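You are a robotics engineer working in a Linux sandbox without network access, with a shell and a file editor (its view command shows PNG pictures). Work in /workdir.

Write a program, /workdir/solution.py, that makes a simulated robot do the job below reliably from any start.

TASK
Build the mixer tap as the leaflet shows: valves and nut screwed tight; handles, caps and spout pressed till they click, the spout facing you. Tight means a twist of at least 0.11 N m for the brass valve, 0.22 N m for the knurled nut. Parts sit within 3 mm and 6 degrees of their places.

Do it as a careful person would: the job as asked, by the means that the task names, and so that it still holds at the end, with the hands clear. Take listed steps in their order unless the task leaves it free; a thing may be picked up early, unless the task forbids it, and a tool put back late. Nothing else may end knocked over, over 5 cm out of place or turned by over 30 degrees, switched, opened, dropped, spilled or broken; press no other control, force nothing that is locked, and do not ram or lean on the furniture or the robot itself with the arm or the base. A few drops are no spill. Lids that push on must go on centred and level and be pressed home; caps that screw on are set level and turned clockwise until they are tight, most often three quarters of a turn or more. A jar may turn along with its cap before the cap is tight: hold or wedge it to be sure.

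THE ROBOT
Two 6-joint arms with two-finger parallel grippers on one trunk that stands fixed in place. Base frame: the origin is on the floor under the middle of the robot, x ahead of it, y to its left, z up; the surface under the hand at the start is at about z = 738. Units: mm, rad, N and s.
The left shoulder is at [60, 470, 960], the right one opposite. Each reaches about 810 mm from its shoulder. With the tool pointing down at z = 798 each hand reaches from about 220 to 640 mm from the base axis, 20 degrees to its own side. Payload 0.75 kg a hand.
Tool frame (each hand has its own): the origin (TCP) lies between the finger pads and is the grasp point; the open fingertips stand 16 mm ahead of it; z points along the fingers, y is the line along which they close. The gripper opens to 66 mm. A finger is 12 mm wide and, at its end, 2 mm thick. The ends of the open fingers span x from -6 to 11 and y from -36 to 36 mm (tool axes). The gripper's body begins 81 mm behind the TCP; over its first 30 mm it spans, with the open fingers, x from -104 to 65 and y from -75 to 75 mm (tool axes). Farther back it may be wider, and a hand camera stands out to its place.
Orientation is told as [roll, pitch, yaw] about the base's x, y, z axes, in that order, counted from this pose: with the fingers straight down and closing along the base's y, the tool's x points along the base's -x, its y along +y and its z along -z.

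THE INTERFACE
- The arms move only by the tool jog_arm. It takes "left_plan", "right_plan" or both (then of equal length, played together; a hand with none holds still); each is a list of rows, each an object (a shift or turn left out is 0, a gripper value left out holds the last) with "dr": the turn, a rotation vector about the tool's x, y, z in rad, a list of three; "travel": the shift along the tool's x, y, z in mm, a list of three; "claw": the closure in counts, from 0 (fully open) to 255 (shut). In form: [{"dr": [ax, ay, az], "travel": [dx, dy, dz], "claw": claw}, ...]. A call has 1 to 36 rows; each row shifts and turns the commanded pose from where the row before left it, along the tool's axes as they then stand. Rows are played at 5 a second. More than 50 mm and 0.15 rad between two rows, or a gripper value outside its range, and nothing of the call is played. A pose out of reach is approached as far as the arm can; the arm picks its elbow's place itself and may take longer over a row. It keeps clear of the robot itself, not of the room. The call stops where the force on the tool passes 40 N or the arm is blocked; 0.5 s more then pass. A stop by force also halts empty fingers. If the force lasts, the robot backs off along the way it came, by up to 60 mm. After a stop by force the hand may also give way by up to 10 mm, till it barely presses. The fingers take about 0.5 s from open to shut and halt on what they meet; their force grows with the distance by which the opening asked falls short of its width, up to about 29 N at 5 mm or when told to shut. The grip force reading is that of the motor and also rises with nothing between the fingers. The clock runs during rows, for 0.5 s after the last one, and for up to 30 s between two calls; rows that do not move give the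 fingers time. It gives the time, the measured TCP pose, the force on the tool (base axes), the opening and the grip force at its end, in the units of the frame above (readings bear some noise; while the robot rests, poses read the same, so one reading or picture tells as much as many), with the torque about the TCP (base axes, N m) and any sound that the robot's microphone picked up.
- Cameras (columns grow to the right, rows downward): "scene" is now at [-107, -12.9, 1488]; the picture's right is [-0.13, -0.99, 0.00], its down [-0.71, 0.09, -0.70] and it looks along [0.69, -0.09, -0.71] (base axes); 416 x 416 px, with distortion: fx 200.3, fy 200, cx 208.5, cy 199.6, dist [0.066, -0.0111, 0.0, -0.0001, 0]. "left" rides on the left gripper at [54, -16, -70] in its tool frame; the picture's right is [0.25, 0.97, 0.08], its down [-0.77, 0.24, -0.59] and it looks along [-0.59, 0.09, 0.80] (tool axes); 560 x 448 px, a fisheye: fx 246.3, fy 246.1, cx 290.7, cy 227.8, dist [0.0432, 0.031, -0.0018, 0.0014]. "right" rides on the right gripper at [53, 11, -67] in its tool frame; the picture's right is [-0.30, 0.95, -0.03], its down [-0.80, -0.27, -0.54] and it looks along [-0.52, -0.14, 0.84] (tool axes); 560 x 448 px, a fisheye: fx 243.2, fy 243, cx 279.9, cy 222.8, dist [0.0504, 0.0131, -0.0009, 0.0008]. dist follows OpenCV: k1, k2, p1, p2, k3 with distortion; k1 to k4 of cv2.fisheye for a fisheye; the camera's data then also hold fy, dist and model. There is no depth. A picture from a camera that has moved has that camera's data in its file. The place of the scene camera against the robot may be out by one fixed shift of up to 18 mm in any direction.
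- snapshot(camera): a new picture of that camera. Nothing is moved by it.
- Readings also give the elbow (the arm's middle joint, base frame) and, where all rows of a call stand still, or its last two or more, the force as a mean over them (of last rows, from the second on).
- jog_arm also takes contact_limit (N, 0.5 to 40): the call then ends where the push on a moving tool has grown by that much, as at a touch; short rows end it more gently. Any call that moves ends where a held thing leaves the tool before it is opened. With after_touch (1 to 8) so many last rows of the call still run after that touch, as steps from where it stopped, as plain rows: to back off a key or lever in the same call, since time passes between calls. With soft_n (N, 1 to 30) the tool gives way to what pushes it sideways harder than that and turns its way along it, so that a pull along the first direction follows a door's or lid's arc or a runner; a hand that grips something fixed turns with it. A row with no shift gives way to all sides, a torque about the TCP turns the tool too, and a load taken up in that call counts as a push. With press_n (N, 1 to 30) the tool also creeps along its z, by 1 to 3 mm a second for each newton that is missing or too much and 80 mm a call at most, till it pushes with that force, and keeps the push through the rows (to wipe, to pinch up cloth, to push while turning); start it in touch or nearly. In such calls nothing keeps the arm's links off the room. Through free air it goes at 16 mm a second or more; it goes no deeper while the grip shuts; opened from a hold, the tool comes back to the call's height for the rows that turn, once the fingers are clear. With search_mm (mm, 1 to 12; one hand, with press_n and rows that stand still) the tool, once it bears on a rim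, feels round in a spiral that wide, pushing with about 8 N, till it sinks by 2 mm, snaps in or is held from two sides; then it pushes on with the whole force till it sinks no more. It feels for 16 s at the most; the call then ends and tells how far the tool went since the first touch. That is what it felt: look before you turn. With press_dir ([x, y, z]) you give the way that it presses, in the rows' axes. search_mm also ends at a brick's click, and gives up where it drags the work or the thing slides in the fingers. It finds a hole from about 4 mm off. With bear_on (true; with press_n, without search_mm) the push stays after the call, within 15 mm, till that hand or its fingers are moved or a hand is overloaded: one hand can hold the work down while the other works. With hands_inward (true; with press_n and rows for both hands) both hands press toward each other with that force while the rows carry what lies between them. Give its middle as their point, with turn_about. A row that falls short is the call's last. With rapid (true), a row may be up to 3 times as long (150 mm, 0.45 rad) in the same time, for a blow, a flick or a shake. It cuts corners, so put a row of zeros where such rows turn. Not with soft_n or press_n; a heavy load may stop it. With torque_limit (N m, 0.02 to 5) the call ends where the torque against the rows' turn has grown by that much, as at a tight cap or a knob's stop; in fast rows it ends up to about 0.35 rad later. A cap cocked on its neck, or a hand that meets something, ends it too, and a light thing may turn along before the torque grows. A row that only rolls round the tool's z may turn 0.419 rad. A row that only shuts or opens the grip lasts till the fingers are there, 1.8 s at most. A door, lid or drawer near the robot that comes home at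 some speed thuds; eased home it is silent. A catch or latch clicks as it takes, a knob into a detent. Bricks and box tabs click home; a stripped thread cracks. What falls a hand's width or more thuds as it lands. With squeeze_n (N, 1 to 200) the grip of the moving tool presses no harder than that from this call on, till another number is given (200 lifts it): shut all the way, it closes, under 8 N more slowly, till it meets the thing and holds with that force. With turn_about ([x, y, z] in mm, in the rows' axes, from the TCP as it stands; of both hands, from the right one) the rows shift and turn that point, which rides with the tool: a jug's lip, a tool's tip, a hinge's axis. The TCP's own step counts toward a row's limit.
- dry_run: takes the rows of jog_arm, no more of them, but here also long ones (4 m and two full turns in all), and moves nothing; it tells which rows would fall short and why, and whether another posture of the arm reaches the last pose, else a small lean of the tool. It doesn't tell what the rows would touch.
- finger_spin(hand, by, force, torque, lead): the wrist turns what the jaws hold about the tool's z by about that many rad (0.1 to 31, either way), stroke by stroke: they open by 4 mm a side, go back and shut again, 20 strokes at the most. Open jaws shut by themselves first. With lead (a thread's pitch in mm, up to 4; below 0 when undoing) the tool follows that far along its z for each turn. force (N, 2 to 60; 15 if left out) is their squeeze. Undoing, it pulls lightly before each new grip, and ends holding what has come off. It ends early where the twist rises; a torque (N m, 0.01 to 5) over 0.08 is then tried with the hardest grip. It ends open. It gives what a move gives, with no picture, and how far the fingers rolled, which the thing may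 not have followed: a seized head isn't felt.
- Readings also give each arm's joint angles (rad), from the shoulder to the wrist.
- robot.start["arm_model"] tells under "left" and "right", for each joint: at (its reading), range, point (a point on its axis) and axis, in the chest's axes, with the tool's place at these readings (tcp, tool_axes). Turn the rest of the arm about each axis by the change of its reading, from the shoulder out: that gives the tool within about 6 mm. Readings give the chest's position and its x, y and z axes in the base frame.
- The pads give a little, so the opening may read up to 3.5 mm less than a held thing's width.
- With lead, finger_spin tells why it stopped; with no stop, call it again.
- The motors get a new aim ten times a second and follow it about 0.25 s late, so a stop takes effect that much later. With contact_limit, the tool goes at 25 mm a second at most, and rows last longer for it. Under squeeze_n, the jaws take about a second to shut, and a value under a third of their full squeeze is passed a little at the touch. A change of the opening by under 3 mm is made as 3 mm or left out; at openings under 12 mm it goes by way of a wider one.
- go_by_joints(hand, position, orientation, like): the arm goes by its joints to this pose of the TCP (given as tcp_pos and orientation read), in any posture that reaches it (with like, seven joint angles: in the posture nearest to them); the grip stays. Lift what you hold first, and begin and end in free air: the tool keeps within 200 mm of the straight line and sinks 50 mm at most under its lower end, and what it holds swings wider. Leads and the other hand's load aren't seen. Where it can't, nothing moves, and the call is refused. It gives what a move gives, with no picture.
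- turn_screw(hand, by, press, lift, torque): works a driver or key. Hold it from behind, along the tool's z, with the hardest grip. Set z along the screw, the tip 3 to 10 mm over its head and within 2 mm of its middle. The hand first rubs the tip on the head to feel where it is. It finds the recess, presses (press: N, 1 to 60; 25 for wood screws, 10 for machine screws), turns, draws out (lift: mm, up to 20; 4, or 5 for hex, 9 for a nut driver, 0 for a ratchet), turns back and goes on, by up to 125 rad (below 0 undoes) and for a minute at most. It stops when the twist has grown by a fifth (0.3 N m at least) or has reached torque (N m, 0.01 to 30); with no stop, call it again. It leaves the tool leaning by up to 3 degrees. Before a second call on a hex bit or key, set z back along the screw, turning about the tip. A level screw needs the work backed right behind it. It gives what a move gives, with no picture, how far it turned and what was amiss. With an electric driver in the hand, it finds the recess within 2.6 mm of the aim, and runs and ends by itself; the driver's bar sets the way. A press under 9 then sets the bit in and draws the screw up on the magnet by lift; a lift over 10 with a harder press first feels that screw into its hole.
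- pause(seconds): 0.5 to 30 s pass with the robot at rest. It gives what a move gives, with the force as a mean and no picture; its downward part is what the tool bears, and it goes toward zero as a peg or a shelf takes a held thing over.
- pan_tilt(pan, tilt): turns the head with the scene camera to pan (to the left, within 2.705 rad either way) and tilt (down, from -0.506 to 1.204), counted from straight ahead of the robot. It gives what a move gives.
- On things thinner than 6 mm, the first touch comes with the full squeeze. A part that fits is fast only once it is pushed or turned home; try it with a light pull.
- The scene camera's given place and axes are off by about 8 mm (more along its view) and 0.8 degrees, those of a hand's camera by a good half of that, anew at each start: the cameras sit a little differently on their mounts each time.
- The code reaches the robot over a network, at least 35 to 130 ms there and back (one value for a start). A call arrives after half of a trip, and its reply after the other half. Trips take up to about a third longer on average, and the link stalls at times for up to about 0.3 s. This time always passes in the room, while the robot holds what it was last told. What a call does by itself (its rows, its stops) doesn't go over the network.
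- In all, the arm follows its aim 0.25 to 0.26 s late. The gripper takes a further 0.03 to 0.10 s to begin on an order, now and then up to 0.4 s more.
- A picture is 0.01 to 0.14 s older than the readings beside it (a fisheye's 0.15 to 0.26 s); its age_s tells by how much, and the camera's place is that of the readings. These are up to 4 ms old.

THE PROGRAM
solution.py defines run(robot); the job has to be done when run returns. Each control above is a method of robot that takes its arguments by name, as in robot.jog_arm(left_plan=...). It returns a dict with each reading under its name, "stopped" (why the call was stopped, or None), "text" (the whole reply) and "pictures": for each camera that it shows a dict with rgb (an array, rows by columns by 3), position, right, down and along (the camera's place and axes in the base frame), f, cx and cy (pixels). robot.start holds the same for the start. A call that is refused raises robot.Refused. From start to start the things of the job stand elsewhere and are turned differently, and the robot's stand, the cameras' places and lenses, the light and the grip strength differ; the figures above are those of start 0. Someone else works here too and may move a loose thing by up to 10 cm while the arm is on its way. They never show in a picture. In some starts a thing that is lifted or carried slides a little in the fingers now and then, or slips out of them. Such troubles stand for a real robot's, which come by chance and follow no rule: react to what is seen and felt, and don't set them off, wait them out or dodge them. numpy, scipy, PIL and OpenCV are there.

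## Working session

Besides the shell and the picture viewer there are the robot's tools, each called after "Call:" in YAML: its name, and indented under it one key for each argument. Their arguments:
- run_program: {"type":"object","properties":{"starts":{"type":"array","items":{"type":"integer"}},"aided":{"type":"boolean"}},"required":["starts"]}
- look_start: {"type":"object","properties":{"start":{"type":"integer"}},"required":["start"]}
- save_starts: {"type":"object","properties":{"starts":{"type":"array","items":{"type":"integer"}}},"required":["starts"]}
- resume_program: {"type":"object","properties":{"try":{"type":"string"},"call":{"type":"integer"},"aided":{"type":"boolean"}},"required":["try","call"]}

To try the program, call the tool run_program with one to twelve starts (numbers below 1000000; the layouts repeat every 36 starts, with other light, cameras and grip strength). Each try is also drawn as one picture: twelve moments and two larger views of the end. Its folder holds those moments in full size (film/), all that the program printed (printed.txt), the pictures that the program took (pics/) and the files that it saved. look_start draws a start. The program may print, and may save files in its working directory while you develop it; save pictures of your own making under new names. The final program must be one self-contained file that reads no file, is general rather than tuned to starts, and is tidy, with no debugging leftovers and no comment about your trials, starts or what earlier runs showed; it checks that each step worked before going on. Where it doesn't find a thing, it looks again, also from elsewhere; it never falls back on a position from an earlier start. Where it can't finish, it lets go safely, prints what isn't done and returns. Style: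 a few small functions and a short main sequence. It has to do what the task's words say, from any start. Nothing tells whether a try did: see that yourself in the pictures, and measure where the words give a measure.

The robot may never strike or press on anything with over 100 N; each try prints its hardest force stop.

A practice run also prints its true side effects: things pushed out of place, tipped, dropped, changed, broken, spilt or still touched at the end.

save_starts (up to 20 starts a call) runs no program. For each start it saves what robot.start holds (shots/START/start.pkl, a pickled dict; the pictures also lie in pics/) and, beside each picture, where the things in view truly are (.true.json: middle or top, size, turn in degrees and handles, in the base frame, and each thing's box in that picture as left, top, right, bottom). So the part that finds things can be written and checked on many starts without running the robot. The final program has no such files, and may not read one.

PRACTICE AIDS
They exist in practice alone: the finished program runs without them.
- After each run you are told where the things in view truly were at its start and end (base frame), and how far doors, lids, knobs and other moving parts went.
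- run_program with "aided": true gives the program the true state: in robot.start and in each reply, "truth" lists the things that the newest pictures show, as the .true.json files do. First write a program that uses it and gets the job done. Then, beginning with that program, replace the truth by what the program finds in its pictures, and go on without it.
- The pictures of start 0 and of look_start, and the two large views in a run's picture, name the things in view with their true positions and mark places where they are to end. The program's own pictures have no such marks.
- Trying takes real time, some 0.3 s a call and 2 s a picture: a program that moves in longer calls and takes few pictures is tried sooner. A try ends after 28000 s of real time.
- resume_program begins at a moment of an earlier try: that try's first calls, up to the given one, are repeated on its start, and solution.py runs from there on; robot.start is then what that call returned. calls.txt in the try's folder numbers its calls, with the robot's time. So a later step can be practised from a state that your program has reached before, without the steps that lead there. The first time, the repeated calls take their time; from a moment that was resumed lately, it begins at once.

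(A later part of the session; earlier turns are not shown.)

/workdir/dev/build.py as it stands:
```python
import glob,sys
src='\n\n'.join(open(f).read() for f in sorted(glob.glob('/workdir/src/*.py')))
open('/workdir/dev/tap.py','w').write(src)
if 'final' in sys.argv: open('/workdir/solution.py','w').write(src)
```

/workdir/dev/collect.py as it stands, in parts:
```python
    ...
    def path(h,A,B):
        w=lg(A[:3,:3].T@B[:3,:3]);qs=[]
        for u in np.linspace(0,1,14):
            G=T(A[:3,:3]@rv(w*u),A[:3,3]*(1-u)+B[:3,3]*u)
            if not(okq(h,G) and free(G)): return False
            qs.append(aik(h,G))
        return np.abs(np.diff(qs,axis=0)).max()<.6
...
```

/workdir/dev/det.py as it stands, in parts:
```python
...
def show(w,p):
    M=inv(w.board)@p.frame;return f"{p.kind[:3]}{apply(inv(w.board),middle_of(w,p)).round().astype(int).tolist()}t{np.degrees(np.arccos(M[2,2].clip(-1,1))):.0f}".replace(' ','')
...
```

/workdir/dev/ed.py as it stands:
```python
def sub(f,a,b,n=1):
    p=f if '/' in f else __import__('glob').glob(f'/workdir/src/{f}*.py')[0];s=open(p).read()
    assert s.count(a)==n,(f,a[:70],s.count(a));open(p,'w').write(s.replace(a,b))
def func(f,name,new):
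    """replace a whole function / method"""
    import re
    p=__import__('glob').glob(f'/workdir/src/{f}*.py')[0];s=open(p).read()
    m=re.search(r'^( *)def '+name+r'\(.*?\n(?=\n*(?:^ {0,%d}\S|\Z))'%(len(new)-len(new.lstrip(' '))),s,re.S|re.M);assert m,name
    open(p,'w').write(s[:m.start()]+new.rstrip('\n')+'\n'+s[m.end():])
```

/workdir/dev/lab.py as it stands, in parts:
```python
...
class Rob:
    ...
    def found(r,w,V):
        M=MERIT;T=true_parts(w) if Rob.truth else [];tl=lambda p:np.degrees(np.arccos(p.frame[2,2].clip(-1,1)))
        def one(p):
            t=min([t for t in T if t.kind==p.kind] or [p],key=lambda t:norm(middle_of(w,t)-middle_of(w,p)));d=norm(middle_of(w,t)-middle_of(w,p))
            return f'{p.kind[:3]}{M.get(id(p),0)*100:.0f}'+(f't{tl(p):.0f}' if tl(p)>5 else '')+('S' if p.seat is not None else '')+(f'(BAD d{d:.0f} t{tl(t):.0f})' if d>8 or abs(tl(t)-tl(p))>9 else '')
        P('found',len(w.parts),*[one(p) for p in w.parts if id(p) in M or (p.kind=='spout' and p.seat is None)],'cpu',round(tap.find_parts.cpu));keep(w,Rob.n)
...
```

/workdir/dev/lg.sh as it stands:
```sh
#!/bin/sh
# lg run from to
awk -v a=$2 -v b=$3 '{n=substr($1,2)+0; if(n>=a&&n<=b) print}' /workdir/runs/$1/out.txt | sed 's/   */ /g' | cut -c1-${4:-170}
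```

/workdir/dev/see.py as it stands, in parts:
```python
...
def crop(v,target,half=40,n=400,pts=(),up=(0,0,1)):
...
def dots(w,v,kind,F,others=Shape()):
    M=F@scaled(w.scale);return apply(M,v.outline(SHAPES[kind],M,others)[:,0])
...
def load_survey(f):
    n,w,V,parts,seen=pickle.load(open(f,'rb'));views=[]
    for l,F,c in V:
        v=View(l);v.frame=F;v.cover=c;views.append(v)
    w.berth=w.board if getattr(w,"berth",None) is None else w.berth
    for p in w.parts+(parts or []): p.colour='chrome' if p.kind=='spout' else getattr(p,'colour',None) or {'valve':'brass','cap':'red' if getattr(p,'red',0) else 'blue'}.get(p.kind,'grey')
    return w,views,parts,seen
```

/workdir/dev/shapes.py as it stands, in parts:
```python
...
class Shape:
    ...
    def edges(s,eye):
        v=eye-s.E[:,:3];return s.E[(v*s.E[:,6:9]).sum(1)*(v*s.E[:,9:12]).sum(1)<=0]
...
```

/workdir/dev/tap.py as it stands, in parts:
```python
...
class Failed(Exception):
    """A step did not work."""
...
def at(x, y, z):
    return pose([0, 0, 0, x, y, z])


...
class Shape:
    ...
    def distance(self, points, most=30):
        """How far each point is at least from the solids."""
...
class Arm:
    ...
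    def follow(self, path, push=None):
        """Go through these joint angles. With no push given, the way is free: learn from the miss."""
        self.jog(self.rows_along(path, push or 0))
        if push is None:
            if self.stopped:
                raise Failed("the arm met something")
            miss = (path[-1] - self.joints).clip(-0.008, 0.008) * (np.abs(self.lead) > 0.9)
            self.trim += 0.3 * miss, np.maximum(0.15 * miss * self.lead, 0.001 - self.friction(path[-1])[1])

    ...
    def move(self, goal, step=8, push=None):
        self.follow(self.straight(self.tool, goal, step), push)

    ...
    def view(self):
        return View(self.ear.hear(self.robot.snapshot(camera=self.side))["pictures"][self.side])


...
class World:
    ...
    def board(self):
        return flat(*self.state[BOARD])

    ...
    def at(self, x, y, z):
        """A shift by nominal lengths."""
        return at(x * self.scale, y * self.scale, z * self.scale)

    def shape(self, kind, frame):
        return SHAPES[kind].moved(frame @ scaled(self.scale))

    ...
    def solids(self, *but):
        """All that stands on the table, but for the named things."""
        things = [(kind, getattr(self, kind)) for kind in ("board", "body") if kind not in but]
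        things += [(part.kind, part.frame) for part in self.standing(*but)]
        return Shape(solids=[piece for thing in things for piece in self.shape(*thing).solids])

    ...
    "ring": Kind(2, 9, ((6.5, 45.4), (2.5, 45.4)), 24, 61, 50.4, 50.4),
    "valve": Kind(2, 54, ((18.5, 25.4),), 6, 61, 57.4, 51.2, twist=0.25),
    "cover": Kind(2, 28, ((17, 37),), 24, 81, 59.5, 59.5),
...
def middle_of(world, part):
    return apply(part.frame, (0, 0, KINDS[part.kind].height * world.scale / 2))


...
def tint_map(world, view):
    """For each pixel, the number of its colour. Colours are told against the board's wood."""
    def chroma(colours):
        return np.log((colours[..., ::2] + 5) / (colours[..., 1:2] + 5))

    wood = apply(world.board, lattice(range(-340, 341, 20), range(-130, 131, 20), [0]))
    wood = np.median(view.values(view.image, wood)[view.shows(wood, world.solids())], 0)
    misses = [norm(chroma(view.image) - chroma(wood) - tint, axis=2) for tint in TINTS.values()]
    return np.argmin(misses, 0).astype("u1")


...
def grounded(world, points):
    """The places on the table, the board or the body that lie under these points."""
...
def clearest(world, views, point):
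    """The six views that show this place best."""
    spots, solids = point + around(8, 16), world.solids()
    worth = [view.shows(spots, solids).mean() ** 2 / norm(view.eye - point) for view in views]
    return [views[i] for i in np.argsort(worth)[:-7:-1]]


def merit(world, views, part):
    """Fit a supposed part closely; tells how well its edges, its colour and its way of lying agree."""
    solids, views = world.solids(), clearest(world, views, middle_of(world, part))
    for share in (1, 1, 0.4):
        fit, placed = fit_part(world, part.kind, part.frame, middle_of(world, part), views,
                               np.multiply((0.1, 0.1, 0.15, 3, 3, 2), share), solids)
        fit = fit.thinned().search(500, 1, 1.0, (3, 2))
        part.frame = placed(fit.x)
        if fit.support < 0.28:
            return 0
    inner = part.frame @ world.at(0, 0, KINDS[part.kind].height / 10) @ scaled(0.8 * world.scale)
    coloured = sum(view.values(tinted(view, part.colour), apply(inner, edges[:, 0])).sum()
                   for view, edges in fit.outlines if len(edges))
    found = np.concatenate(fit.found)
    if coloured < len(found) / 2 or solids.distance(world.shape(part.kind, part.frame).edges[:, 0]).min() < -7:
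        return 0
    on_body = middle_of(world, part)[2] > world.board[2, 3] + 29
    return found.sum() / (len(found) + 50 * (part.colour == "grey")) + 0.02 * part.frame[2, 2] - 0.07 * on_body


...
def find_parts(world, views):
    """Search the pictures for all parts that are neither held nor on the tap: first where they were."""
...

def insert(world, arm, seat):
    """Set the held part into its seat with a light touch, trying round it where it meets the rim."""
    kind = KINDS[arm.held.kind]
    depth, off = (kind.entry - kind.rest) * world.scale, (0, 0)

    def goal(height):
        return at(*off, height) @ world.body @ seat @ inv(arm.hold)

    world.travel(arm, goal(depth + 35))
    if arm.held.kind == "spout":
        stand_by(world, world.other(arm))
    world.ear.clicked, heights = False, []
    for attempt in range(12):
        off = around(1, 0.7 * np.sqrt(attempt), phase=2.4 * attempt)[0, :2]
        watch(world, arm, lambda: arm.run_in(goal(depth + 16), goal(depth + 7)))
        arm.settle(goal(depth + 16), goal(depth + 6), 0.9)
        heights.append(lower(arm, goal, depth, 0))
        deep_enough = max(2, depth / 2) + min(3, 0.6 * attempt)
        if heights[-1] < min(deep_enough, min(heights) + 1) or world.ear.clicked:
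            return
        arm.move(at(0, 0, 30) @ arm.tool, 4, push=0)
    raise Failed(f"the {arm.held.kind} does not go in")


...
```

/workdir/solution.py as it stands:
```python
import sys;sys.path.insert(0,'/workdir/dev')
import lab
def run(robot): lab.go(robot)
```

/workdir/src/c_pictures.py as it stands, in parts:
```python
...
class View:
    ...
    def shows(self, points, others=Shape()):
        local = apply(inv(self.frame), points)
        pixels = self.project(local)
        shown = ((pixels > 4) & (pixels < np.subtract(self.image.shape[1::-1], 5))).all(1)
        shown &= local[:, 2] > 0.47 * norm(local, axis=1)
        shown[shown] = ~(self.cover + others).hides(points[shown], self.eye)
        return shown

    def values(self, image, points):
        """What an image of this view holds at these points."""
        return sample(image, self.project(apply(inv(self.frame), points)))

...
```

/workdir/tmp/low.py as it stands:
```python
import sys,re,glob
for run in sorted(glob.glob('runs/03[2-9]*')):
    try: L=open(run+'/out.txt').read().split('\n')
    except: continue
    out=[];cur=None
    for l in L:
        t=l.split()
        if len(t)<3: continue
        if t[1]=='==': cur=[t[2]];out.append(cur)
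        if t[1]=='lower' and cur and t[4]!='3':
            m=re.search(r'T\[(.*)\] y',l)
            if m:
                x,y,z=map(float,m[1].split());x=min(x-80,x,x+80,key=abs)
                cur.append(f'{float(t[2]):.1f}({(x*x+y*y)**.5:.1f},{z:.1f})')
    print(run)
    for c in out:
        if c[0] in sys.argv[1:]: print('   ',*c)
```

Call:
run_program:
  starts: [145,149,151,155,156,157,159,162]
  aided: true

```text
start 145: the program ran to its end; ended at 1715 s after 830 calls; force stops 0; side effects: none; picture: runs/045_start145/film.png
truly, at the start (base frame, mm): tap body middle [393.0, -131.0, 785.0], turned 128.0 degrees; trim ring middle [380.0, 58.0, 756.0], turned -89.0 degrees; valve cover middle [540.0, 59.0, 757.0], turned 153.0 degrees; trim ring middle [389.0, -311.0, 756.0], turned -89.0 degrees; valve cover middle [352.0, -363.0, 757.0], turned -96.0 degrees; nylon bush middle [537.0, 216.0, 757.0], turned 2.0 degrees; brass valve middle [540.0, -10.0, 754.0], turned -154.0 degrees; cross handle middle [547.0, 131.0, 756.0], turned 63.0 degrees; red cap middle [378.0, 135.0, 758.0], turned -89.0 degrees; brass valve middle [453.0, -374.0, 754.0], turned 83.0 degrees; cross handle middle [589.0, -94.0, 756.0], turned 22.0 degrees; blue cap middle [391.0, -388.0, 758.0], turned -89.0 degrees; knurled nut middle [413.0, 223.0, 756.0], turned -148.0 degrees; curved spout middle [455.0, -459.0, 835.0], turned -88.0 degrees; tap parts board middle [477.0, -124.0, 752.0], turned -89.0 degrees
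truly, at the end (base frame, mm): tap body middle [399.0, -128.0, 785.0], turned -95.0 degrees; trim ring middle [406.0, -51.0, 797.0], turned -102.0 degrees; valve cover middle [406.0, -52.0, 815.0], turned 130.0 degrees; trim ring middle [393.0, -205.0, 797.0], turned -69.0 degrees; valve cover middle [392.0, -205.0, 815.0], turned -79.0 degrees; cross handle middle [406.0, -51.0, 842.0], turned 87.0 degrees; red cap middle [406.0, -51.0, 857.0], turned -95.0 degrees; cross handle middle [392.0, -205.0, 842.0], turned -4.0 degrees; blue cap middle [392.0, -205.0, 857.0], turned -85.0 degrees; knurled nut middle [399.0, -128.0, 825.0], turned -156.0 degrees; curved spout middle [353.0, -124.0, 901.0], turned -96.0 degrees; blue tray middle [556.0, 650.0, 751.0], turned -87.0 degrees

start 149: the program ran to its end; ended at 1894 s after 888 calls; force stops 0; side effects: none; picture: runs/045_start149/film.png
truly, at the start (base frame, mm): tap body middle [479.0, -28.0, 785.0], turned -84.0 degrees; trim ring middle [375.0, 159.0, 755.0], turned -90.0 degrees; valve cover middle [558.0, 82.0, 756.0], turned 56.0 degrees; trim ring middle [377.0, -218.0, 755.0], turned -90.0 degrees; valve cover middle [329.0, -326.0, 756.0], turned -97.0 degrees; nylon bush middle [461.0, 402.0, 745.0], turned -164.0 degrees; brass valve middle [381.0, 45.0, 753.0], turned -72.0 degrees; cross handle middle [494.0, 215.0, 755.0], turned 139.0 degrees; red cap middle [375.0, 238.0, 757.0], turned -90.0 degrees; brass valve middle [438.0, -233.0, 753.0], turned -179.0 degrees; cross handle middle [610.0, -13.0, 755.0], turned 130.0 degrees; blue cap middle [378.0, -297.0, 757.0], turned -90.0 degrees; knurled nut middle [436.0, 270.0, 755.0], turned 153.0 degrees;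 curved spout middle [442.0, -371.0, 836.0], turned -90.0 degrees; tap parts board middle [471.0, -29.0, 752.0], turned -90.0 degrees
truly, at the end (base frame, mm): tap body middle [473.0, -30.0, 785.0], turned -84.0 degrees; trim ring middle [465.0, 48.0, 798.0], turned -79.0 degrees; valve cover middle [465.0, 48.0, 816.0], turned 40.0 degrees; trim ring middle [483.0, -108.0, 798.0], turned -82.0 degrees; valve cover middle [482.0, -108.0, 816.0], turned -37.0 degrees; cross handle middle [464.0, 49.0, 843.0], turned -171.0 degrees; red cap middle [464.0, 49.0, 858.0], turned -102.0 degrees; cross handle middle [482.0, -109.0, 843.0], turned 97.0 degrees; knurled nut middle [473.0, -30.0, 826.0], turned -14.0 degrees; curved spout middle [427.0, -35.0, 903.0], turned -83.0 degrees

start 151: the program ran to its end; ended at 1630 s after 781 calls; force stops 1, the hardest at 47 N; side effects: none; picture: runs/045_start151/film.png
truly, at the start (base frame, mm): tap body middle [463.0, -40.0, 792.0], turned -92.0 degrees; trim ring middle [372.0, 146.0, 763.0], turned -92.0 degrees; valve cover middle [562.0, 56.0, 765.0], turned 143.0 degrees; trim ring middle [357.0, -211.0, 763.0], turned -92.0 degrees; valve cover middle [346.0, -27.0, 765.0], turned 174.0 degrees; nylon bush middle [382.0, 268.0, 765.0], turned 124.0 degrees; brass valve middle [575.0, 111.0, 762.0], turned 102.0 degrees; cross handle middle [546.0, 289.0, 763.0], turned -100.0 degrees; red cap middle [375.0, 221.0, 766.0], turned -92.0 degrees; brass valve middle [538.0, -374.0, 762.0], turned -92.0 degrees; cross handle middle [348.0, -147.0, 763.0], turned 57.0 degrees; blue cap middle [354.0, -286.0, 766.0], turned -92.0 degrees; knurled nut middle [419.0, 375.0, 752.0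], turned -107.0 degrees; curved spout middle [411.0, -359.0, 840.0], turned -92.0 degrees; tap parts board middle [454.0, -36.0, 760.0], turned -92.0 degrees; tap leaflet middle [757.0, 16.0, 873.0], turned -97.0 degrees
truly, at the end (base frame, mm): tap body middle [457.0, -41.0, 792.0], turned -93.0 degrees; trim ring middle [461.0, 34.0, 804.0], turned -83.0 degrees; valve cover middle [461.0, 34.0, 821.0], turned 137.0 degrees; trim ring middle [455.0, -116.0, 804.0], turned -92.0 degrees; valve cover middle [454.0, -116.0, 821.0], turned 158.0 degrees; cross handle middle [461.0, 34.0, 847.0], turned -92.0 degrees; red cap middle [461.0, 34.0, 861.0], turned -91.0 degrees; cross handle middle [454.0, -116.0, 847.0], turned 86.0 degrees; blue cap middle [454.0, -116.0, 861.0], turned -75.0 degrees; knurled nut middle [457.0, -41.0, 831.0], turned 71.0 degrees; curved spout middle [413.0, -39.0, 904.0], turned -92.0 degrees

start 155: the program ran to its end; ended at 2140 s after 1044 calls; force stops 0; side effects: none; picture: runs/045_start155/film.png
truly, at the start (base frame, mm): tap body middle [478.0, -148.0, 800.0], turned -9.0 degrees; trim ring middle [401.0, 78.0, 772.0], turned -85.0 degrees; valve cover middle [634.0, -81.0, 773.0], turned -48.0 degrees; trim ring middle [430.0, -274.0, 772.0], turned -85.0 degrees; valve cover middle [571.0, -275.0, 773.0], turned 42.0 degrees; nylon bush middle [423.0, 305.0, 762.0], turned -8.0 degrees; brass valve middle [361.0, 28.0, 771.0], turned 173.0 degrees; cross handle middle [562.0, 255.0, 772.0], turned 20.0 degrees; red cap middle [395.0, 152.0, 774.0], turned -85.0 degrees; brass valve middle [498.0, 19.0, 771.0], turned 173.0 degrees; cross handle middle [633.0, -289.0, 772.0], turned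 -48.0 degrees; blue cap middle [436.0, -349.0, 774.0], turned -85.0 degrees; knurled nut middle [408.0, 226.0, 772.0], turned -89.0 degrees; curved spout middle [501.0, -413.0, 848.0], turned -85.0 degrees; tap parts board middle [504.0, -91.0, 769.0], turned -85.0 degrees
truly, at the end (base frame, mm): tap body middle [444.0, -75.0, 800.0], turned -84.0 degrees; trim ring middle [437.0, -1.0, 812.0], turned -82.0 degrees; valve cover middle [452.0, -148.0, 829.0], turned -52.0 degrees; trim ring middle [451.0, -148.0, 812.0], turned -82.0 degrees; valve cover middle [437.0, 0.0, 829.0], turned 79.0 degrees; cross handle middle [437.0, 0.0, 854.0], turned 6.0 degrees; red cap middle [437.0, 0.0, 869.0], turned -83.0 degrees; cross handle middle [451.0, -149.0, 854.0], turned 5.0 degrees; blue cap middle [451.0, -149.0, 869.0], turned -103.0 degrees; knurled nut middle [444.0, -75.0, 839.0], turned -174.0 degrees; curved spout middle [400.0, -79.0, 911.0], turned -85.0 degrees; blue tray middle [545.0, 642.0, 769.0], turned -94.0 degrees

start 156: the program ran to its end; ended at 1661 s after 834 calls; force stops 0; side effects: none; picture: runs/045_start156/film.png
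truly, at the start (base frame, mm): tap body middle [405.0, -39.0, 794.0], turned -121.0 degrees; trim ring middle [399.0, 133.0, 766.0], turned -94.0 degrees; valve cover middle [590.0, -26.0, 767.0], turned -43.0 degrees; trim ring middle [376.0, -218.0, 766.0], turned -94.0 degrees; valve cover middle [498.0, -276.0, 767.0], turned 30.0 degrees; nylon bush middle [543.0, 200.0, 767.0], turned 100.0 degrees; brass valve middle [550.0, -109.0, 764.0], turned -4.0 degrees; cross handle middle [483.0, 289.0, 766.0], turned -33.0 degrees; red cap middle [404.0, 206.0, 768.0], turned -94.0 degrees; brass valve middle [403.0, -257.0, 764.0], turned 150.0 degrees; cross handle middle [542.0, -361.0, 766.0], turned 7.0 degrees; blue cap middle [371.0, -292.0, 768.0], turned -94.0 degrees; knurled nut middle [552.0, 301.0, 766.0], turned 85.0 degrees; curved spout middle [425.0, -365.0, 841.0], turned -94.0 degrees; tap parts board middle [475.0, -48.0, 763.0], turned -94.0 degrees
truly, at the end (base frame, mm): tap body middle [412.0, -46.0, 794.0], turned -89.0 degrees; trim ring middle [411.0, 29.0, 806.0], turned -103.0 degrees; valve cover middle [411.0, 29.0, 823.0], turned -23.0 degrees; trim ring middle [414.0, -120.0, 806.0], turned -78.0 degrees; valve cover middle [414.0, -120.0, 823.0], turned 61.0 degrees; cross handle middle [411.0, 28.0, 848.0], turned 0.0 degrees; red cap middle [411.0, 28.0, 862.0], turned -66.0 degrees; cross handle middle [414.0, -120.0, 848.0], turned 2.0 degrees; blue cap middle [414.0, -120.0, 862.0], turned -127.0 degrees; knurled nut middle [412.0, -46.0, 832.0], turned -152.0 degrees; curved spout middle [369.0, -47.0, 904.0], turned -89.0 degrees
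  return _methods._mean(a, axis=axis, dtype=dtype,
  ret = um.true_divide(

start 157: the program ran to its end; ended at 1590 s after 785 calls; force stops 0; side effects: none; picture: runs/045_start157/film.png
truly, at the start (base frame, mm): tap body middle [381.0, 150.0, 786.0], turned -88.0 degrees; trim ring middle [296.0, 343.0, 758.0], turned -92.0 degrees; valve cover middle [267.0, 204.0, 759.0], turned -155.0 degrees; trim ring middle [286.0, -11.0, 758.0], turned -92.0 degrees; valve cover middle [461.0, -173.0, 759.0], turned 163.0 degrees; nylon bush middle [336.0, 582.0, 748.0], turned 103.0 degrees; brass valve middle [274.0, 46.0, 756.0], turned 125.0 degrees; cross handle middle [448.0, 410.0, 758.0], turned 41.0 degrees; red cap middle [298.0, 418.0, 760.0], turned -92.0 degrees; brass valve middle [494.0, 132.0, 756.0], turned 179.0 degrees; cross handle middle [463.0, 500.0, 758.0], turned -39.0 degrees; blue cap middle [284.0, -86.0, 760.0], turned -92.0 degrees; knurled nut middle [467.0, -53.0, 758.0], turned 153.0 degrees; curved spout middle [342.0, -158.0, 834.0], turned -91.0 degrees; tap parts board middle [380.0, 164.0, 754.0], turned -92.0 degrees; tap leaflet middle [722.0, 252.0, 868.0], turned -99.0 degrees
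truly, at the end (base frame, mm): tap body middle [381.0, 150.0, 786.0], turned -88.0 degrees; trim ring middle [378.0, 225.0, 798.0], turned -104.0 degrees; valve cover middle [379.0, 225.0, 815.0], turned -144.0 degrees; trim ring middle [385.0, 75.0, 798.0], turned -88.0 degrees; valve cover middle [385.0, 76.0, 815.0], turned 115.0 degrees; cross handle middle [379.0, 225.0, 840.0], turned 4.0 degrees; red cap middle [379.0, 225.0, 855.0], turned -124.0 degrees; cross handle middle [384.0, 76.0, 840.0], turned -86.0 degrees; blue cap middle [384.0, 76.0, 855.0], turned -165.0 degrees; knurled nut middle [381.0, 150.0, 825.0], turned -96.0 degrees; curved spout middle [337.0, 148.0, 898.0], turned -87.0 degrees; tap parts board middle [380.0, 164.0, 754.0], turned -92.0 degrees

start 159: the program ran to its end; ended at 1525 s after 750 calls; force stops 1, the hardest at 44 N; side effects: none; picture: runs/045_start159/film.png
truly, at the start (base frame, mm): tap body middle [439.0, 186.0, 792.0], turned -94.0 degrees; trim ring middle [355.0, 357.0, 763.0], turned 16.0 degrees; valve cover middle [336.0, 510.0, 764.0], turned 10.0 degrees; trim ring middle [321.0, -15.0, 763.0], turned -96.0 degrees; valve cover middle [548.0, 22.0, 764.0], turned -36.0 degrees; nylon bush middle [426.0, 396.0, 764.0], turned 24.0 degrees; brass valve middle [318.0, 254.0, 761.0], turned -9.0 degrees; cross handle middle [433.0, 566.0, 751.0], turned 80.0 degrees; red cap middle [364.0, 427.0, 765.0], turned 75.0 degrees; brass valve middle [477.0, -185.0, 761.0], turned -104.0 degrees; cross handle middle [332.0, 117.0, 763.0], turned -103.0 degrees; blue cap middle [313.0, -91.0, 765.0], turned -96.0 degrees; knurled nut middle [568.0, 150.0, 762.0], turned -50.0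 degrees; curved spout middle [367.0, -170.0, 841.0], turned -96.0 degrees; tap parts board middle [430.0, 159.0, 759.0], turned -96.0 degrees
truly, at the end (base frame, mm): tap body middle [439.0, 187.0, 792.0], turned -94.0 degrees; trim ring middle [444.0, 263.0, 804.0], turned 11.0 degrees; valve cover middle [445.0, 264.0, 822.0], turned -33.0 degrees; trim ring middle [434.0, 109.0, 804.0], turned -72.0 degrees; valve cover middle [434.0, 109.0, 822.0], turned -34.0 degrees; cross handle middle [434.0, 110.0, 848.0], turned -2.0 degrees; cross handle middle [444.0, 263.0, 848.0], turned -93.0 degrees; blue cap middle [434.0, 110.0, 863.0], turned -117.0 degrees; knurled nut middle [439.0, 187.0, 832.0], turned 70.0 degrees; curved spout middle [394.0, 188.0, 907.0], turned -92.0 degrees; tap parts board middle [430.0, 159.0, 759.0], turned -96.0 degrees

start 162: the program ran to its end; ended at 1853 s after 845 calls; force stops 1, the hardest at 43 N; side effects: none; picture: runs/045_start162/film.png
truly, at the start (base frame, mm): tap body middle [435.0, -191.0, 800.0], turned -97.0 degrees; trim ring middle [349.0, 13.0, 771.0], turned -90.0 degrees; valve cover middle [482.0, 60.0, 772.0], turned 92.0 degrees; trim ring middle [347.0, -354.0, 771.0], turned -90.0 degrees; valve cover middle [539.0, -514.0, 772.0], turned 73.0 degrees; nylon bush middle [484.0, 204.0, 772.0], turned 111.0 degrees; brass valve middle [544.0, -142.0, 769.0], turned 57.0 degrees; cross handle middle [316.0, 167.0, 771.0], turned -173.0 degrees; red cap middle [349.0, 90.0, 773.0], turned -90.0 degrees; brass valve middle [319.0, -299.0, 769.0], turned 139.0 degrees; cross handle middle [474.0, -398.0, 771.0], turned -160.0 degrees; blue cap middle [346.0, -431.0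, 773.0], turned -90.0 degrees; knurled nut middle [393.0, 242.0, 759.0], turned 47.0 degrees; curved spout middle [408.0, -504.0, 849.0], turned -90.0 degrees; tap parts board middle [440.0, -171.0, 767.0], turned -90.0 degrees
truly, at the end (base frame, mm): tap body middle [434.0, -190.0, 800.0], turned -97.0 degrees; trim ring middle [443.0, -114.0, 812.0], turned -94.0 degrees; valve cover middle [444.0, -114.0, 830.0], turned 79.0 degrees; trim ring middle [425.0, -267.0, 812.0], turned -89.0 degrees; valve cover middle [425.0, -266.0, 830.0], turned 93.0 degrees; cross handle middle [443.0, -113.0, 856.0], turned 174.0 degrees; red cap middle [443.0, -113.0, 871.0], turned -41.0 degrees; cross handle middle [425.0, -267.0, 856.0], turned 175.0 degrees; knurled nut middle [434.0, -190.0, 840.0], turned 137.0 degrees; curved spout middle [389.0, -184.0, 916.0], turned -98.0 degrees; blue tray middle [519.0, 598.0, 766.0], turned -67.0 degrees; tap parts board middle [438.0, -169.0, 767.0], turned -90.0 degrees
```

```bash
cd /workdir; n=$(ls runs | tail -1 | cut -c1-3); python dev/sum.py runs/${n}_*
```

```text
##### 045_start145 grip 32.9
   [70] found 13 spo62 cov62 rin69 han54 han53 rin71 bus74 nut63 cov58 val65t90 val55t90 cap85 cap94 cpu 25
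 |[70]body slid turn138 slid |[151]ring L. lv1 |[179]ring R. lv1 |[206]valve L30/60. lv6 lv0 tw0.45 |[287]valve relay R. R50/40. lv5 lv-0 tw0.42 |[384]cover L. lv-2 |[415]cover R. lv-1 |[444]bush L20/20. lv13 pushF38 lv-0 |[497]nut L20/20. lv4 lv-2 tw0.47 |[585]handle L. pushF15 y2t0 lv-0 y2t0 pushT28 |[647]handle R. pushT13 y1t0 |[678]cap L. pushT19 |[709]cap R20/20. pushT21 |[737]spout R13/10. pushF19 y-1t0 lv-2 y0t1 pushT19 y0t0 slid
   [830] END t 1714.6 cpu 117.91
##### 045_start149 grip 32.8
   [70] found 13 spo55 han62 han50 cov58 nut69 rin71 cov59 rin66 bus66 val61t90 val61t90 cap87 cap92 cpu 30
 |[70]body slid |[98]ring L.. lv2 |[137]ring R. lv2 |[163]valve R30/60. lv6 lv-0 tw0.35 |[262]valve relay L. L50/40. lv5 lv0 tw0.46 |[371]cover L. lv-1 |[403]cover R40/40. lv-2 |[432]bush L20/20. lv13 pushF38 lv-0 |[483]nut L20/20..... lv5 lv-0 tw0.49 |[627]handle L
   [631] !! Trouble: the handle is not where it was.
   [690] found 13 cov58S nut69S rin71S cov59S rin66S bus66S val61S val61S spo55 cap94 cap85 han51 han57 cpu 15
 |[690]handle L. pushT21 y2t0 |[724]handle R20/20. pushT16 y0t0 |[758]cap L. pushT16 |[785]cap R20/20. pushT26 |[817]spout R13/10. pushT19 y1t0 slid
   [888] END t 1893.6 cpu 150.89
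##### 045_start151 grip 32.6
   [70] found 13 spo58 han57 bus72 cov50 han56 cov56 rin67 nut59 rin67 val60t90 val53t90 cap90 cap91 cpu 23
 |[70]body slid |[96]ring L.. lv1 |[129]ring R. lv1 |[154]valve relay L. L50/40. lv5 lv-0 tw0.32 |[264]valve relay R. R50/40.. lv6 lv-0 tw0.53 |[361]cover L. lv-1 |[396]cover R. lv-1 |[423]bush L20/20. lv14
   [467]    >> jog_arm stopped in row 3 (right hand):  at 47 N 
 pushF7 lv-1 |[472]nut L20/20. lv5 lv-2 tw0.62 |[563]handle L. pushT18 y0t0 |[612]handle R. pushT15 y-1t0 |[641]cap L.. pushT5 |[688]cap R20/20. pushT16 |[713]spout R13/10. pushT19 y0t0 slid
   [781] END t 1629.6 cpu 117.44
##### 045_start155 grip 29.2
   [70] found 13 spo58 han56 rin69 nut63 cov54 rin69 han54 bus60 cov53 val56t90 val65t90 cap84 cap93 cpu 32
 |[70]body slid turn-81 relay R. turn-81 relay L. slid |[185]ring L. lv2 |[211]ring R. lv1 |[235]valve L50/40............
   [375] !! Trouble: the valve does not go in.
   [377]    >> jog_arm stopped in row 7 (left hand): the held thing left the tool
   [380] !! Trouble: the valve can't be taken where it lies.
   [439] found 13 rin69S rin69S spo60 cap93 cap83 bus65 nut59 val58t90 cov55 han53 cov52 han51 val59S cpu 21
 |[439]valve lv-2 tw0.47 |[500]valve relay L. L50/40. lv6 lv-0 tw0.4 |[608]cover R. lv-0 |[634]cover R20/20. lv-1 |[667]bush L. lv11 pushF38 lv-1 |[718]nut L. lv5 lv-0 tw0.59 |[831]handle L.. pushT9 y1t0 |[872]handle R. pushT22 y-1t0 |[908]cap L.. pushT16 |[946]cap R20/20. pushT13 |[975]spout R. pushT16 y0t0 slid
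   [1044] END t 2139.5 cpu 192.5
##### 045_start156 grip 30.6
   [70] found 13 spo60 rin68 han52 bus68 rin69 nut61 han56 cov57 cov54 val55t90 val63t90 cap84 cap92 cpu 26
 |[70]body slid turn31 |[124]ring R
   [133]    >> jog_arm stopped in row 9 (right hand): the held thing left the tool
   [133] !! Trouble: the arm met something.
   [193] found 13 spo57 cap93 cap86 bus69 rin68 rin66 nut59 han58 val57t90 val55t90 cov55 cov52 han50 cpu 12
 |[193]ring R. lv1 |[219]ring R. lv1 |[246]valve R50/40. lv8 lv0 tw0.41 |[322]valve R40/50. lv6 lv-0 tw0.4 |[403]cover R. lv-0 |[430]cover R. lv-1 |[455]bush L30/30. lv12 pushF39 lv-1 |[507]nut L30/30. lv6 lv-1 tw0.54 |[604]handle L20/20. pushT18 y-1t0 |[637]handle R.. pushT18 y1t0 |[681]cap L20/20. pushF37 lv0 pushT19 |[732]cap R20/20.. pushT19 |[765]spout R13/10. pushT20 y0t0 slid
   [834] END t 1660.8 cpu 111.08
##### 045_start157 grip 25.0
   [70] found 13 spo46 han53 rin60 han53 rin68 cov51 cov51 nut53 bus59 val52t90 val47t90 cap87 cap89 cpu 27
 |[70]body |[70]ring L. lv3 |[98]ring L. lv1 |[125]valve L50/40... lv6 lv-0 tw0.33 |[220]valve relay L
   [229]    >> jog_arm stopped in row 9 (left hand): the held thing left the tool
   [229] !! Trouble: the arm met something.
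   [288] found 13 rin60S rin68S val47S spo46 cap88 cap83 bus61 nut54 cov53 han53 han53 cov53 val51t90 cpu 13
 |[288]valve relay L. L50/40. lv5 lv1 tw0.38 |[399]cover L. lv-2 |[429]cover R20/20. lv-0 |[464]bush L. lv15 pushF39 lv0 |[509]nut L20/20. lv6 lv-2 tw0.45 |[616]handle L. pushT13 y2t0 |[646]handle L. pushT13 y2t0 |[672]cap L.. pushT20 |[708]cap L20/20.. pushT17 |[743]spout L40/40. pushT25 y1t0
   [785] END t 1590.2 cpu 161.41
##### 045_start159 grip 25.9
   [70] found 13 spo61 han54 bus69 cov53 rin61 han46 rin69 nut54 cov53 val53t90 val55t90 cap90 cap95 cpu 28
 |[70]body |[70]ring L.. lv1 |[106]ring L.. lv1 |[143]valve L40/50.. lv9 lv-0 tw0.52 |[276]valve relay R20/20. R40/50 wind. lv7 lv1 tw0.4 |[395]cover L. lv-1 |[419]cover L20/20. lv-0 |[450]bush L. lv15
   [493]    >> jog_arm stopped in row 3 (left hand):  at 44 N 
 pushF7 lv0 |[498]nut L.. lv5 lv-1 tw0.55 |[589]handle L. pushT18 y1t0 |[620]handle L. pushT24 y1t0 |[650]cap L.. pushT17 |[682]cap L20/20. pushT13 |[710]spout L51/50. pushT17 y2t0
   [750] END t 1524.6 cpu 88.84
##### 045_start162 grip 32.9
   [70] found 13 spo56 han53 han59 rin66 bus69 rin70 cov59 nut60 cov60 val59t90 val62t90 cap86 cap90 cpu 28
 |[70]body relay L20/20. slid |[117]ring L. lv2 |[143]ring R. lv3 |[169]valve relay L20/20. L50/40. lv6 lv-0 tw0.35 |[268]valve relay R. R50/40
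   [299]    >> jog_arm stopped in row 9 (right hand): the held thing left the tool
   [299] !! Trouble: the arm met something.
   [359] found 13 rin66S rin70S val59S spo58 cap87 cap87 bus68 nut60 cov60 val58t90 cov58 han56 han55 cpu 15
 |[359]valve R40/50.. lv7 lv-0 tw0.38 |[448]cover L. lv-0 |[476]cover R. lv-0 |[503]bush L20/20. lv13
   [551]    >> jog_arm stopped in row 3 (right hand):  at 43 N 
 pushF6 lv0 |[556]nut R. lv6 lv-1 tw0.54 |[639]handle L. pushT14 y1t0 |[674]handle R. pushT16 y2t0 |[702]cap L.. pushT24 |[742]cap R20/20.. pushT21 |[779]spout R. pushT17 y-1t0 wind slid
   [845] END t 1853.2 cpu 163.85
```

```bash
cd /workdir; dev/lg.sh 045_start155 235 380 | grep -v "refit" | cut -c1-130 | head -50
```

```text
[235] level 1.49 False
[235] == valve -80 t 464.9
[235] pick left cost 10.03 leans 50 40 valve [-66.2 114.2 10.8] y-89 t90.0 T[-93.5 113.9 0. ] y-89 t90
[244] shut 22.4 28.9 [-5.6 3.8 2.4]
[245] got -1.31 [ 0. 0.8 0.3 0. -0.1 -0.1]
[247] hold 0.45 [-10.7 -0.8 27. ] valve [-75.4 -5.2 93. ] y-152 t2.5 T[-75.2 -4.3 97.8] y209 t1
[249] hold 0.42 [-8.3 0.3 22.6] valve [-81.6 -2.7 69.5] y-147 t2.6 T[-82.7 -2.1 68.8] y211 t1
[253] lower 2.71 of 3.36 [-5.6 8.2 12.7] valve [-79.7 -0.2 60.3] y-150 t0.6 T[-80.6 1.1 60.2] y208 t0
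[255] hold 0.44 [-8.6 -0.3 22. ] valve [-80.1 -1. 89.6] y-150 t0.2 T[-80.6 1.1 88.1] y208 t0
[257] hold 0.5 [-4.5 1.3 23.1] valve [-79.5 2.9 70.2] y-148 t5.6 T[-79.5 0. 67.7] y208 t0
[263] lower 4.16 of 3.36 [-3.4 7.4 7. ] valve [-80. 1.6 61.9] y-150 t0.7 T[-79.5 1.1 60.2] y201 t0
[265] hold 0.48 [-7.2 1.8 25.9] valve [-80.4 -1.1 61.9] y-150 t0.2 T[-79.6 -0.4 62.3] y198 t1
[267] hold 0.43 [-6.4 1.7 24.9] valve [-79.8 0.4 59.9] y-151 t0.9 T[-79.6 1.3 60.2] y195 t0
[274] lower 4.88 of 3.36 [-5.4 4.9 10.4] valve [-80.8 1.7 62.7] y-150 t0.5 T[-80.8 0.3 60.2] y176 t0
[276] hold 0.45 [-9.2 1.2 25.6] valve [-79.9 -4.3 68.5] y-152 t1.8 T[-78.8 -0.7 65.5] y174 t2
[278] hold 0.53 [-9.8 1. 26. ] valve [-79. -0.5 62.5] y-151 t1.3 T[-79.7 0.2 61.2] y177 t0
[285] lower 4.49 of 3.36 [-2.7 -1. 7.4] valve [-82.7 1.5 62.2] y-150 t0.5 T[-79.6 -0.1 60.2] y180 t0
[287] hold 0.52 [-10.6 1.1 26.7] valve [-85. -2.9 65.7] y-151 t2.0 T[-78.7 0.4 63.4] y177 t1
[289] hold 0.53 [-11. 1.1 27. ] valve [-82.4 -2.6 66.7] y-150 t0.5 T[-78.6 0.1 64.5] y178 t1
[296] lower 5.63 of 3.36 [-4.2 5.9 5.5] valve [-81.5 -1.6 63.5] y-150 t0.7 T[-79.6 1.3 60.2] y179 t0
[298] hold 0.58 [-12. 1.2 28. ] valve [-81. -3.3 65.5] y-152 t1.9 T[-78.8 0.7 62.3] y176 t1
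[300] hold 0.59 [-12.7 0.9 28.7] valve [-79.1 -0.1 64.2] y-151 t1.1 T[-79.7 0.2 61.2] y179 t1
[308] lower 6.19 of 3.36 [-1.8 4.5 2.2] valve [-79.3 4.2 64. ] y-150 t0.7 T[-79.6 -0.1 60.2] y182 t0
[310] hold 0.54 [-14. 0.8 29.8] valve [-80.4 -3.3 66.7] y-150 t1.6 T[-79.8 0.5 63.4] y180 t1
[312] hold 0.54 [-14.7 0.9 30.3] valve [-79.9 -0.7 61.6] y-151 t0.6 T[-79.9 -0.6 60.2] y179 t0
[319] lower 7.19 of 3.36 [-2.6 -5.2 1.5] valve [-82.7 -1.7 65.1] y-150 t0.2 T[-80. -0.2 60.2] y180 t0
[321] hold 0.56 [-18.4 1.5 33.2] valve [-86.8 -2.5 63.2] y-150 t1.5 T[-80.1 0.1 61.2] y179 t0
[323] hold 0.5 [-17.5 1.3 32. ] valve [-78.8 1.8 73.2] y-149 t0.3 T[-77.7 -0.8 68.8] y182 t3
[330] lower 7.15 of 3.36 [ 1.6 -0.5 -4. ] valve [-78.4 1.9 65.1] y-150 t0.6 T[-79.9 -0.6 60.2] y182 t0
[332] hold 0.49 [-18.1 1.2 32.4] valve [-78.3 -3.9 69.1] y-152 t1.2 T[-79.2 0.3 64.5] y180 t1
[334] hold 0.53 [-18.7 0.9 33.3] valve [-74.5 -4.3 70.3] y-150 t0.3 T[-79.2 -1.1 65.5] y182 t2
[341] lower 9.52 of 3.36 [-0.4 5.8 -4.8] valve [-80.3 5. 67.6] y-150 t0.7 T[-79.9 -0.6 60.2] y185 t0
[343] hold 0.48 [-20.1 0.7 33.6] valve [-80.3 -3.2 69.9] y-150 t0.4 T[-80.1 0.1 62.3] y185 t1
[345] hold 0.52 [-20.5 0.7 33.4] valve [-78.6 -2.9 68.1] y-149 t0.7 T[-80. -0.2 61.2] y186 t0
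[352] lower 9.53 of 3.36 [-0.2 1.9 -4.1] valve [-81.2 2.4 67.6] y-150 t0.9 T[-79.9 -0.6 60.2] y187 t0
[354] hold 0.51 [-21. 0.4 34. ] valve [-80.9 -4.2 71.5] y-150 t0.7 T[-80.1 0.1 63.4] y186 t1
[356] hold 0.59 [-21.4 0.5 34.7] valve [-77.8 2.5 72.8] y-150 t0.2 T[-78.6 0.1 65.5] y188 t2
[363] lower 9.25 of 3.36 [-1. 2.8 0.7] valve [-77.6 3.1 67.3] y-150 t0.9 T[-79.7 0.2 60.2] y189 t0
[365] hold 0.55 [-22.5 0.9 33.4] valve [-79.2 -2.7 76.1] y-149 t0.8 T[-79.9 -0.6 61.2] y189 t0
[367] hold 0.57 [-22.6 0.9 33.6] valve [-79.7 -1.4 74.9] y-150 t0.8 T[-79.9 -0.6 60.2] y188 t0
[374] lower 16.61 of 3.36 [-2.1 3.1 0.4] valve [-80.2 2.7 75.2] y-150 t1.0 T[-80.8 -0.8 60.2] y188 t0
[375] !! Trouble: the valve does not go in.
[375] relax from [ 3.2 -8.1 -18.6] -0.15 6.1
[377] >> jog_arm stopped in row 7 (left hand): the held thing left the tool
[380] !! Trouble: the valve can't be taken where it lies.
```

```bash
cd /workdir; export OMP_NUM_THREADS=1 OPENBLAS_NUM_THREADS=1; cat > tmp/fc.py <<'E'
import sys;sys.path.insert(0,'/workdir/dev')
from det import *
ims=[]
for f in sys.argv[1:]:
    w,V,parts,seen=load_survey(f)
    for v in V: v.tints=tint_map(w,v)
    F=[];tap.accept=lambda w,f,l:(F.extend(f),acc(w,f,l))[1];find_parts(w,V);M={id(p):m for m,p in F}
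    for p in w.parts:
        d=min(norm(middle_of(w,p)-middle_of(w,t)) for t in parts if t.kind==p.kind)
        if d>7 and p.kind!='spout' and M[id(p)]<.5:
            print(show(w,p),M[id(p)],d);m=middle_of(w,p)
            ims.append(np.hstack([crop(v,m,45,190,[dots(w,v,p.kind,p.frame)]) for v in clearest(w,V,m)[:5]]))
cv2.imwrite('tmp/a.png',np.vstack(ims))
E
python tmp/fc.py runs/044_start162/state_survey70.pkl $(ls tmp/sv/*116_70.pkl); ls tmp/sv | tr '\n' ' '
```

```text
cov[-184,-96,2]t170 0.45112853665180613 144.4918799280166
rin[-175,-94,1]t6 0.44852043439204775 12.685863758402904
101_70.pkl 108_70.pkl 110_70.pkl 114_70.pkl 116_70.pkl 124_70.pkl 125_70.pkl 136_70.pkl 137_70.pkl 140_70.pkl 45_70.pkl 52_70.pkl 59_70.pkl 64_70.pkl 68_70.pkl 74_70.pkl 80_70.pkl 89_70.pkl 92_70.pkl 
```

View /workdir/tmp/a.png

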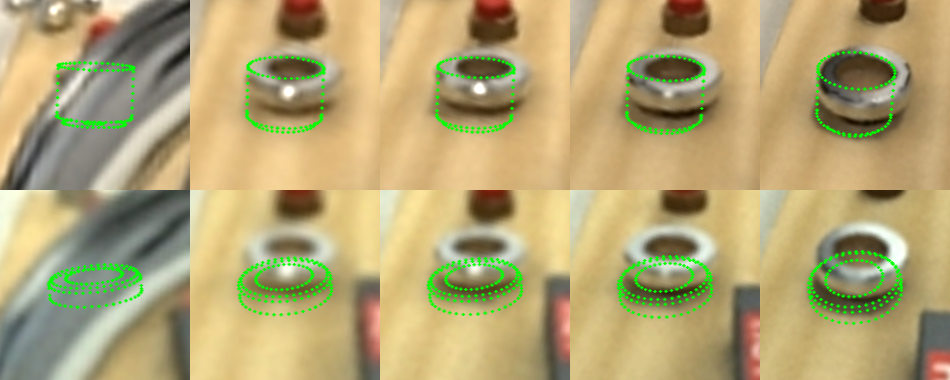

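```bash
cd /workdir; sed -i "s#runs/03\[2-9\]\*#runs/04[3-9]*#" tmp/low.py; python tmp/low.py cap | awk '/^runs/{printf "\n%s", substr($1,15)} !/^runs/{printf " |%s", $0}' | sed 's/  */ /g' | grep "|"; python tmp/low.py valve | awk '/^runs/{printf "\n%s", substr($1,15)} !/^runs/{printf " |%s", $0}' | sed 's/  */ /g' | grep "|" | cut -c1-150
```

```text
104 | cap -1.6(0.8,109.3) | cap -1.6(0.2,109.3)
117 | cap -0.4(1.1,110.0) | cap 0.3(0.6,109.0)
122 | cap 1.3(1.1,110.1) | cap 0.6(0.4,110.1)
129 | cap -1.0(1.4,109.3) | cap 1.9(0.4,110.3)
131 | cap 4.6(4.2,112.5) 3.2(1.4,111.4) 0.6(0.9,109.4) | cap 1.7(0.6,109.4)
138 | cap -0.3(1.3,110.2) | cap 1.2(0.8,110.2)
147 | cap -0.0(1.0,110.2) | cap 0.6(0.7,109.2)
148 | cap 4.3(3.0,113.2) 3.7(3.4,113.2) 0.2(1.2,110.1) | cap 1.0(0.7,110.1)
154 | cap -0.7(0.7,109.1) | cap 0.6(1.0,109.1)
163 | cap 0.5(0.7,109.4) | cap 0.9(0.5,109.4)
145 | cap -0.0(0.4,109.4) | cap 1.4(0.9,109.4)
149 | cap 0.4(1.3,108.8) | cap 1.0(0.3,108.8)
151 | cap 2.9(1.8,113.0) -0.9(0.7,108.7) | cap 1.9(0.4,109.8)
155 | cap 2.8(1.4,112.8) -0.6(0.2,109.6) | cap 0.5(0.8,109.6)
156 | cap -0.6(0.9,110.5) | cap 4.2(3.2,113.8) 0.2(0.2,109.4)
157 | cap 4.0(0.8,110.2) 1.8(0.8,110.2) | cap 2.0(0.9,110.2) 2.1(0.8,110.2)
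159 | cap 3.1(0.6,111.9) -0.1(0.4,108.8) | cap 0.6(1.1,108.8)
162 | cap 3.1(1.8,112.9) 0.3(0.9,109.8) | cap 2.6(0.6,109.8) 2.5(0.7,109.8)
104 | valve 0.3(0.4,58.7) | valve 0.6(0.4,58.7)
117 | valve 4.0(1.1,61.5) 4.9(1.1,61.5) 2.2(0.6,59.3) | valve 2.6(0.6,59.3) 1.5(0.6,59.3)
122 | valve 1.4(0.8,59.8) | valve 0.4(0.8,59.8)
129 | valve 0.6(0.4,58.7) | valve -0.9(1.4,58.7)
131 | valve 1.2(0.7,58.8) | valve -0.8(0.9,58.8)
138 | valve -1.0(1.1,58.8) | valve 0.2(0.2,58.8)
147 | valve 1.6(0.4,61.4) | valve 2.2(0.4,61.4) 2.1(0.4,61.4)
148 | valve 1.3(0.7,59.8) | valve 2.3(0.4,59.8) 2.6(0.4,59.8) 2.9(0.7,59.8)
154 | valve 1.8(1.0,57.8) | valve -0.5(1.0,57.8)
163 | valve 2.9(0.5,60.2) 2.5(0.5,60.2) | valve 1.3(0.5,60.2)
145 | valve 1.0(0.4,58.8) | valve 0.6(0.9,58.8)
149 | valve -0.1(0.3,57.4) | valve -1.3(0.3,57.4)
151 | valve -0.5(0.7,58.6) | valve 2.8(0.4,58.6) 1.1(0.4,58.6)
155 | valve 2.7(1.3,60.2) 4.2(1.2,60.2) 4.9(0.9,60.2) 4.5(0.4,60.2) 5.6(1.4,60.2) 6.2(0.4,60.2) 7.2(0.2,60.2) 7.2(0.6,60.2) 9.5(0.6,60.2) 9.5(0.6,60.2
156 | valve 0.4(1.1,59.6) | valve 0.5(1.1,59.6)
157 | valve 3.0(1.0,58.8) 4.9(0.5,61.0) 2.5(1.0,58.8) | valve | valve -0.8(0.5,58.8)
159 | valve 2.3(0.4,59.0) 1.9(0.4,59.0) | valve 0.7(0.4,59.0)
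162 | valve -0.1(0.6,59.0) | valve | valve 3.2(0.8,59.0) 2.1(0.8,59.0)
```

```bash
cd /workdir; export OMP_NUM_THREADS=1 OPENBLAS_NUM_THREADS=1; python - <<'E'
import sys;sys.path.insert(0,'dev')
from ed import *
sub('f','6, 61, 57.4, 51.2,','6, 62, 58.6, 51.2,')
sub('i','''        if heights[-1] < min(deep_enough, min(heights) + 1) or world.ear.clicked:
            return
        arm.move(at(0, 0, 30) @ arm.tool, 4, push=0)
''','''        if heights[-1] < min(deep_enough, min(heights) + 1) or world.ear.clicked or not lift_off(arm):
            return
''')
sub('i','''def insert(world, arm, seat):''','''def lift_off(arm):
    """Lift the held part off the tap, unless a light pull shows that its seat has caught it."""
    start = arm.tool
    arm.move(at(0, 0, 16) @ start, 4, push=0)
    free = (arm.tool - start)[2, 3] > 3.5
    arm.move(at(0, 0, 30 * free) @ start, 4, push=0)
    return free


def insert(world, arm, seat):''')
sub('g2','''    if coloured < len(found) / 2 or solids.distance(world.shape(part.kind, part.frame).edges[:, 0]).min() < -7:
        return 0
    on_body = middle_of(world, part)[2] > world.board[2, 3] + 29
    return found.sum() / (len(found) + 50 * (part.colour == "grey")) + 0.02 * part.frame[2, 2] - 0.07 * on_body
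''','''    if coloured < len(found) / 2 or solids.distance(points).min() < -7:
        return 0
    sunk = (grounded(world, points) - points)[:, 2].clip(0).mean()
    on_body = middle_of(world, part)[2] > world.board[2, 3] + 29
    return (found.sum() / (len(found) + 50 * (part.colour == "grey"))
            + 0.02 * part.frame[2, 2] - 0.025 * sunk - 0.07 * on_body)
''')
sub('g2','''    found = np.concatenate(fit.found)
''','''    found, points = np.concatenate(fit.found), world.shape(part.kind, part.frame).edges[:, 0]
''')
sub('g2','''    wood = np.median(view.values(view.image, wood)[view.shows(wood, world.solids())], 0)
''','''    shown = view.shows(wood, world.solids())
    wood = np.median(view.values(view.image, wood)[shown if shown.any() else ...], 0)
''')
sub('d','raise Failed("the arm met something")','raise Failed(f"the arm was stopped ({self.stopped})")')
E
python dev/build.py; cd dev; F=$(ls ../tmp/sv/*_70.pkl ../runs/04[345]*/state_survey70.pkl); echo "$F" | wc -l; echo "$F" | xargs -P2 -n 4 python det.py > ../tmp/det.txt 2>&1; cut -c1-200 ../tmp/det.txt | sed 's/state_survey//; s/ MB//'
```

```text
45
Still running in the background as job /tmp/bash_jobs.1000/b34a6c3ac319 (pid 19669).
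```

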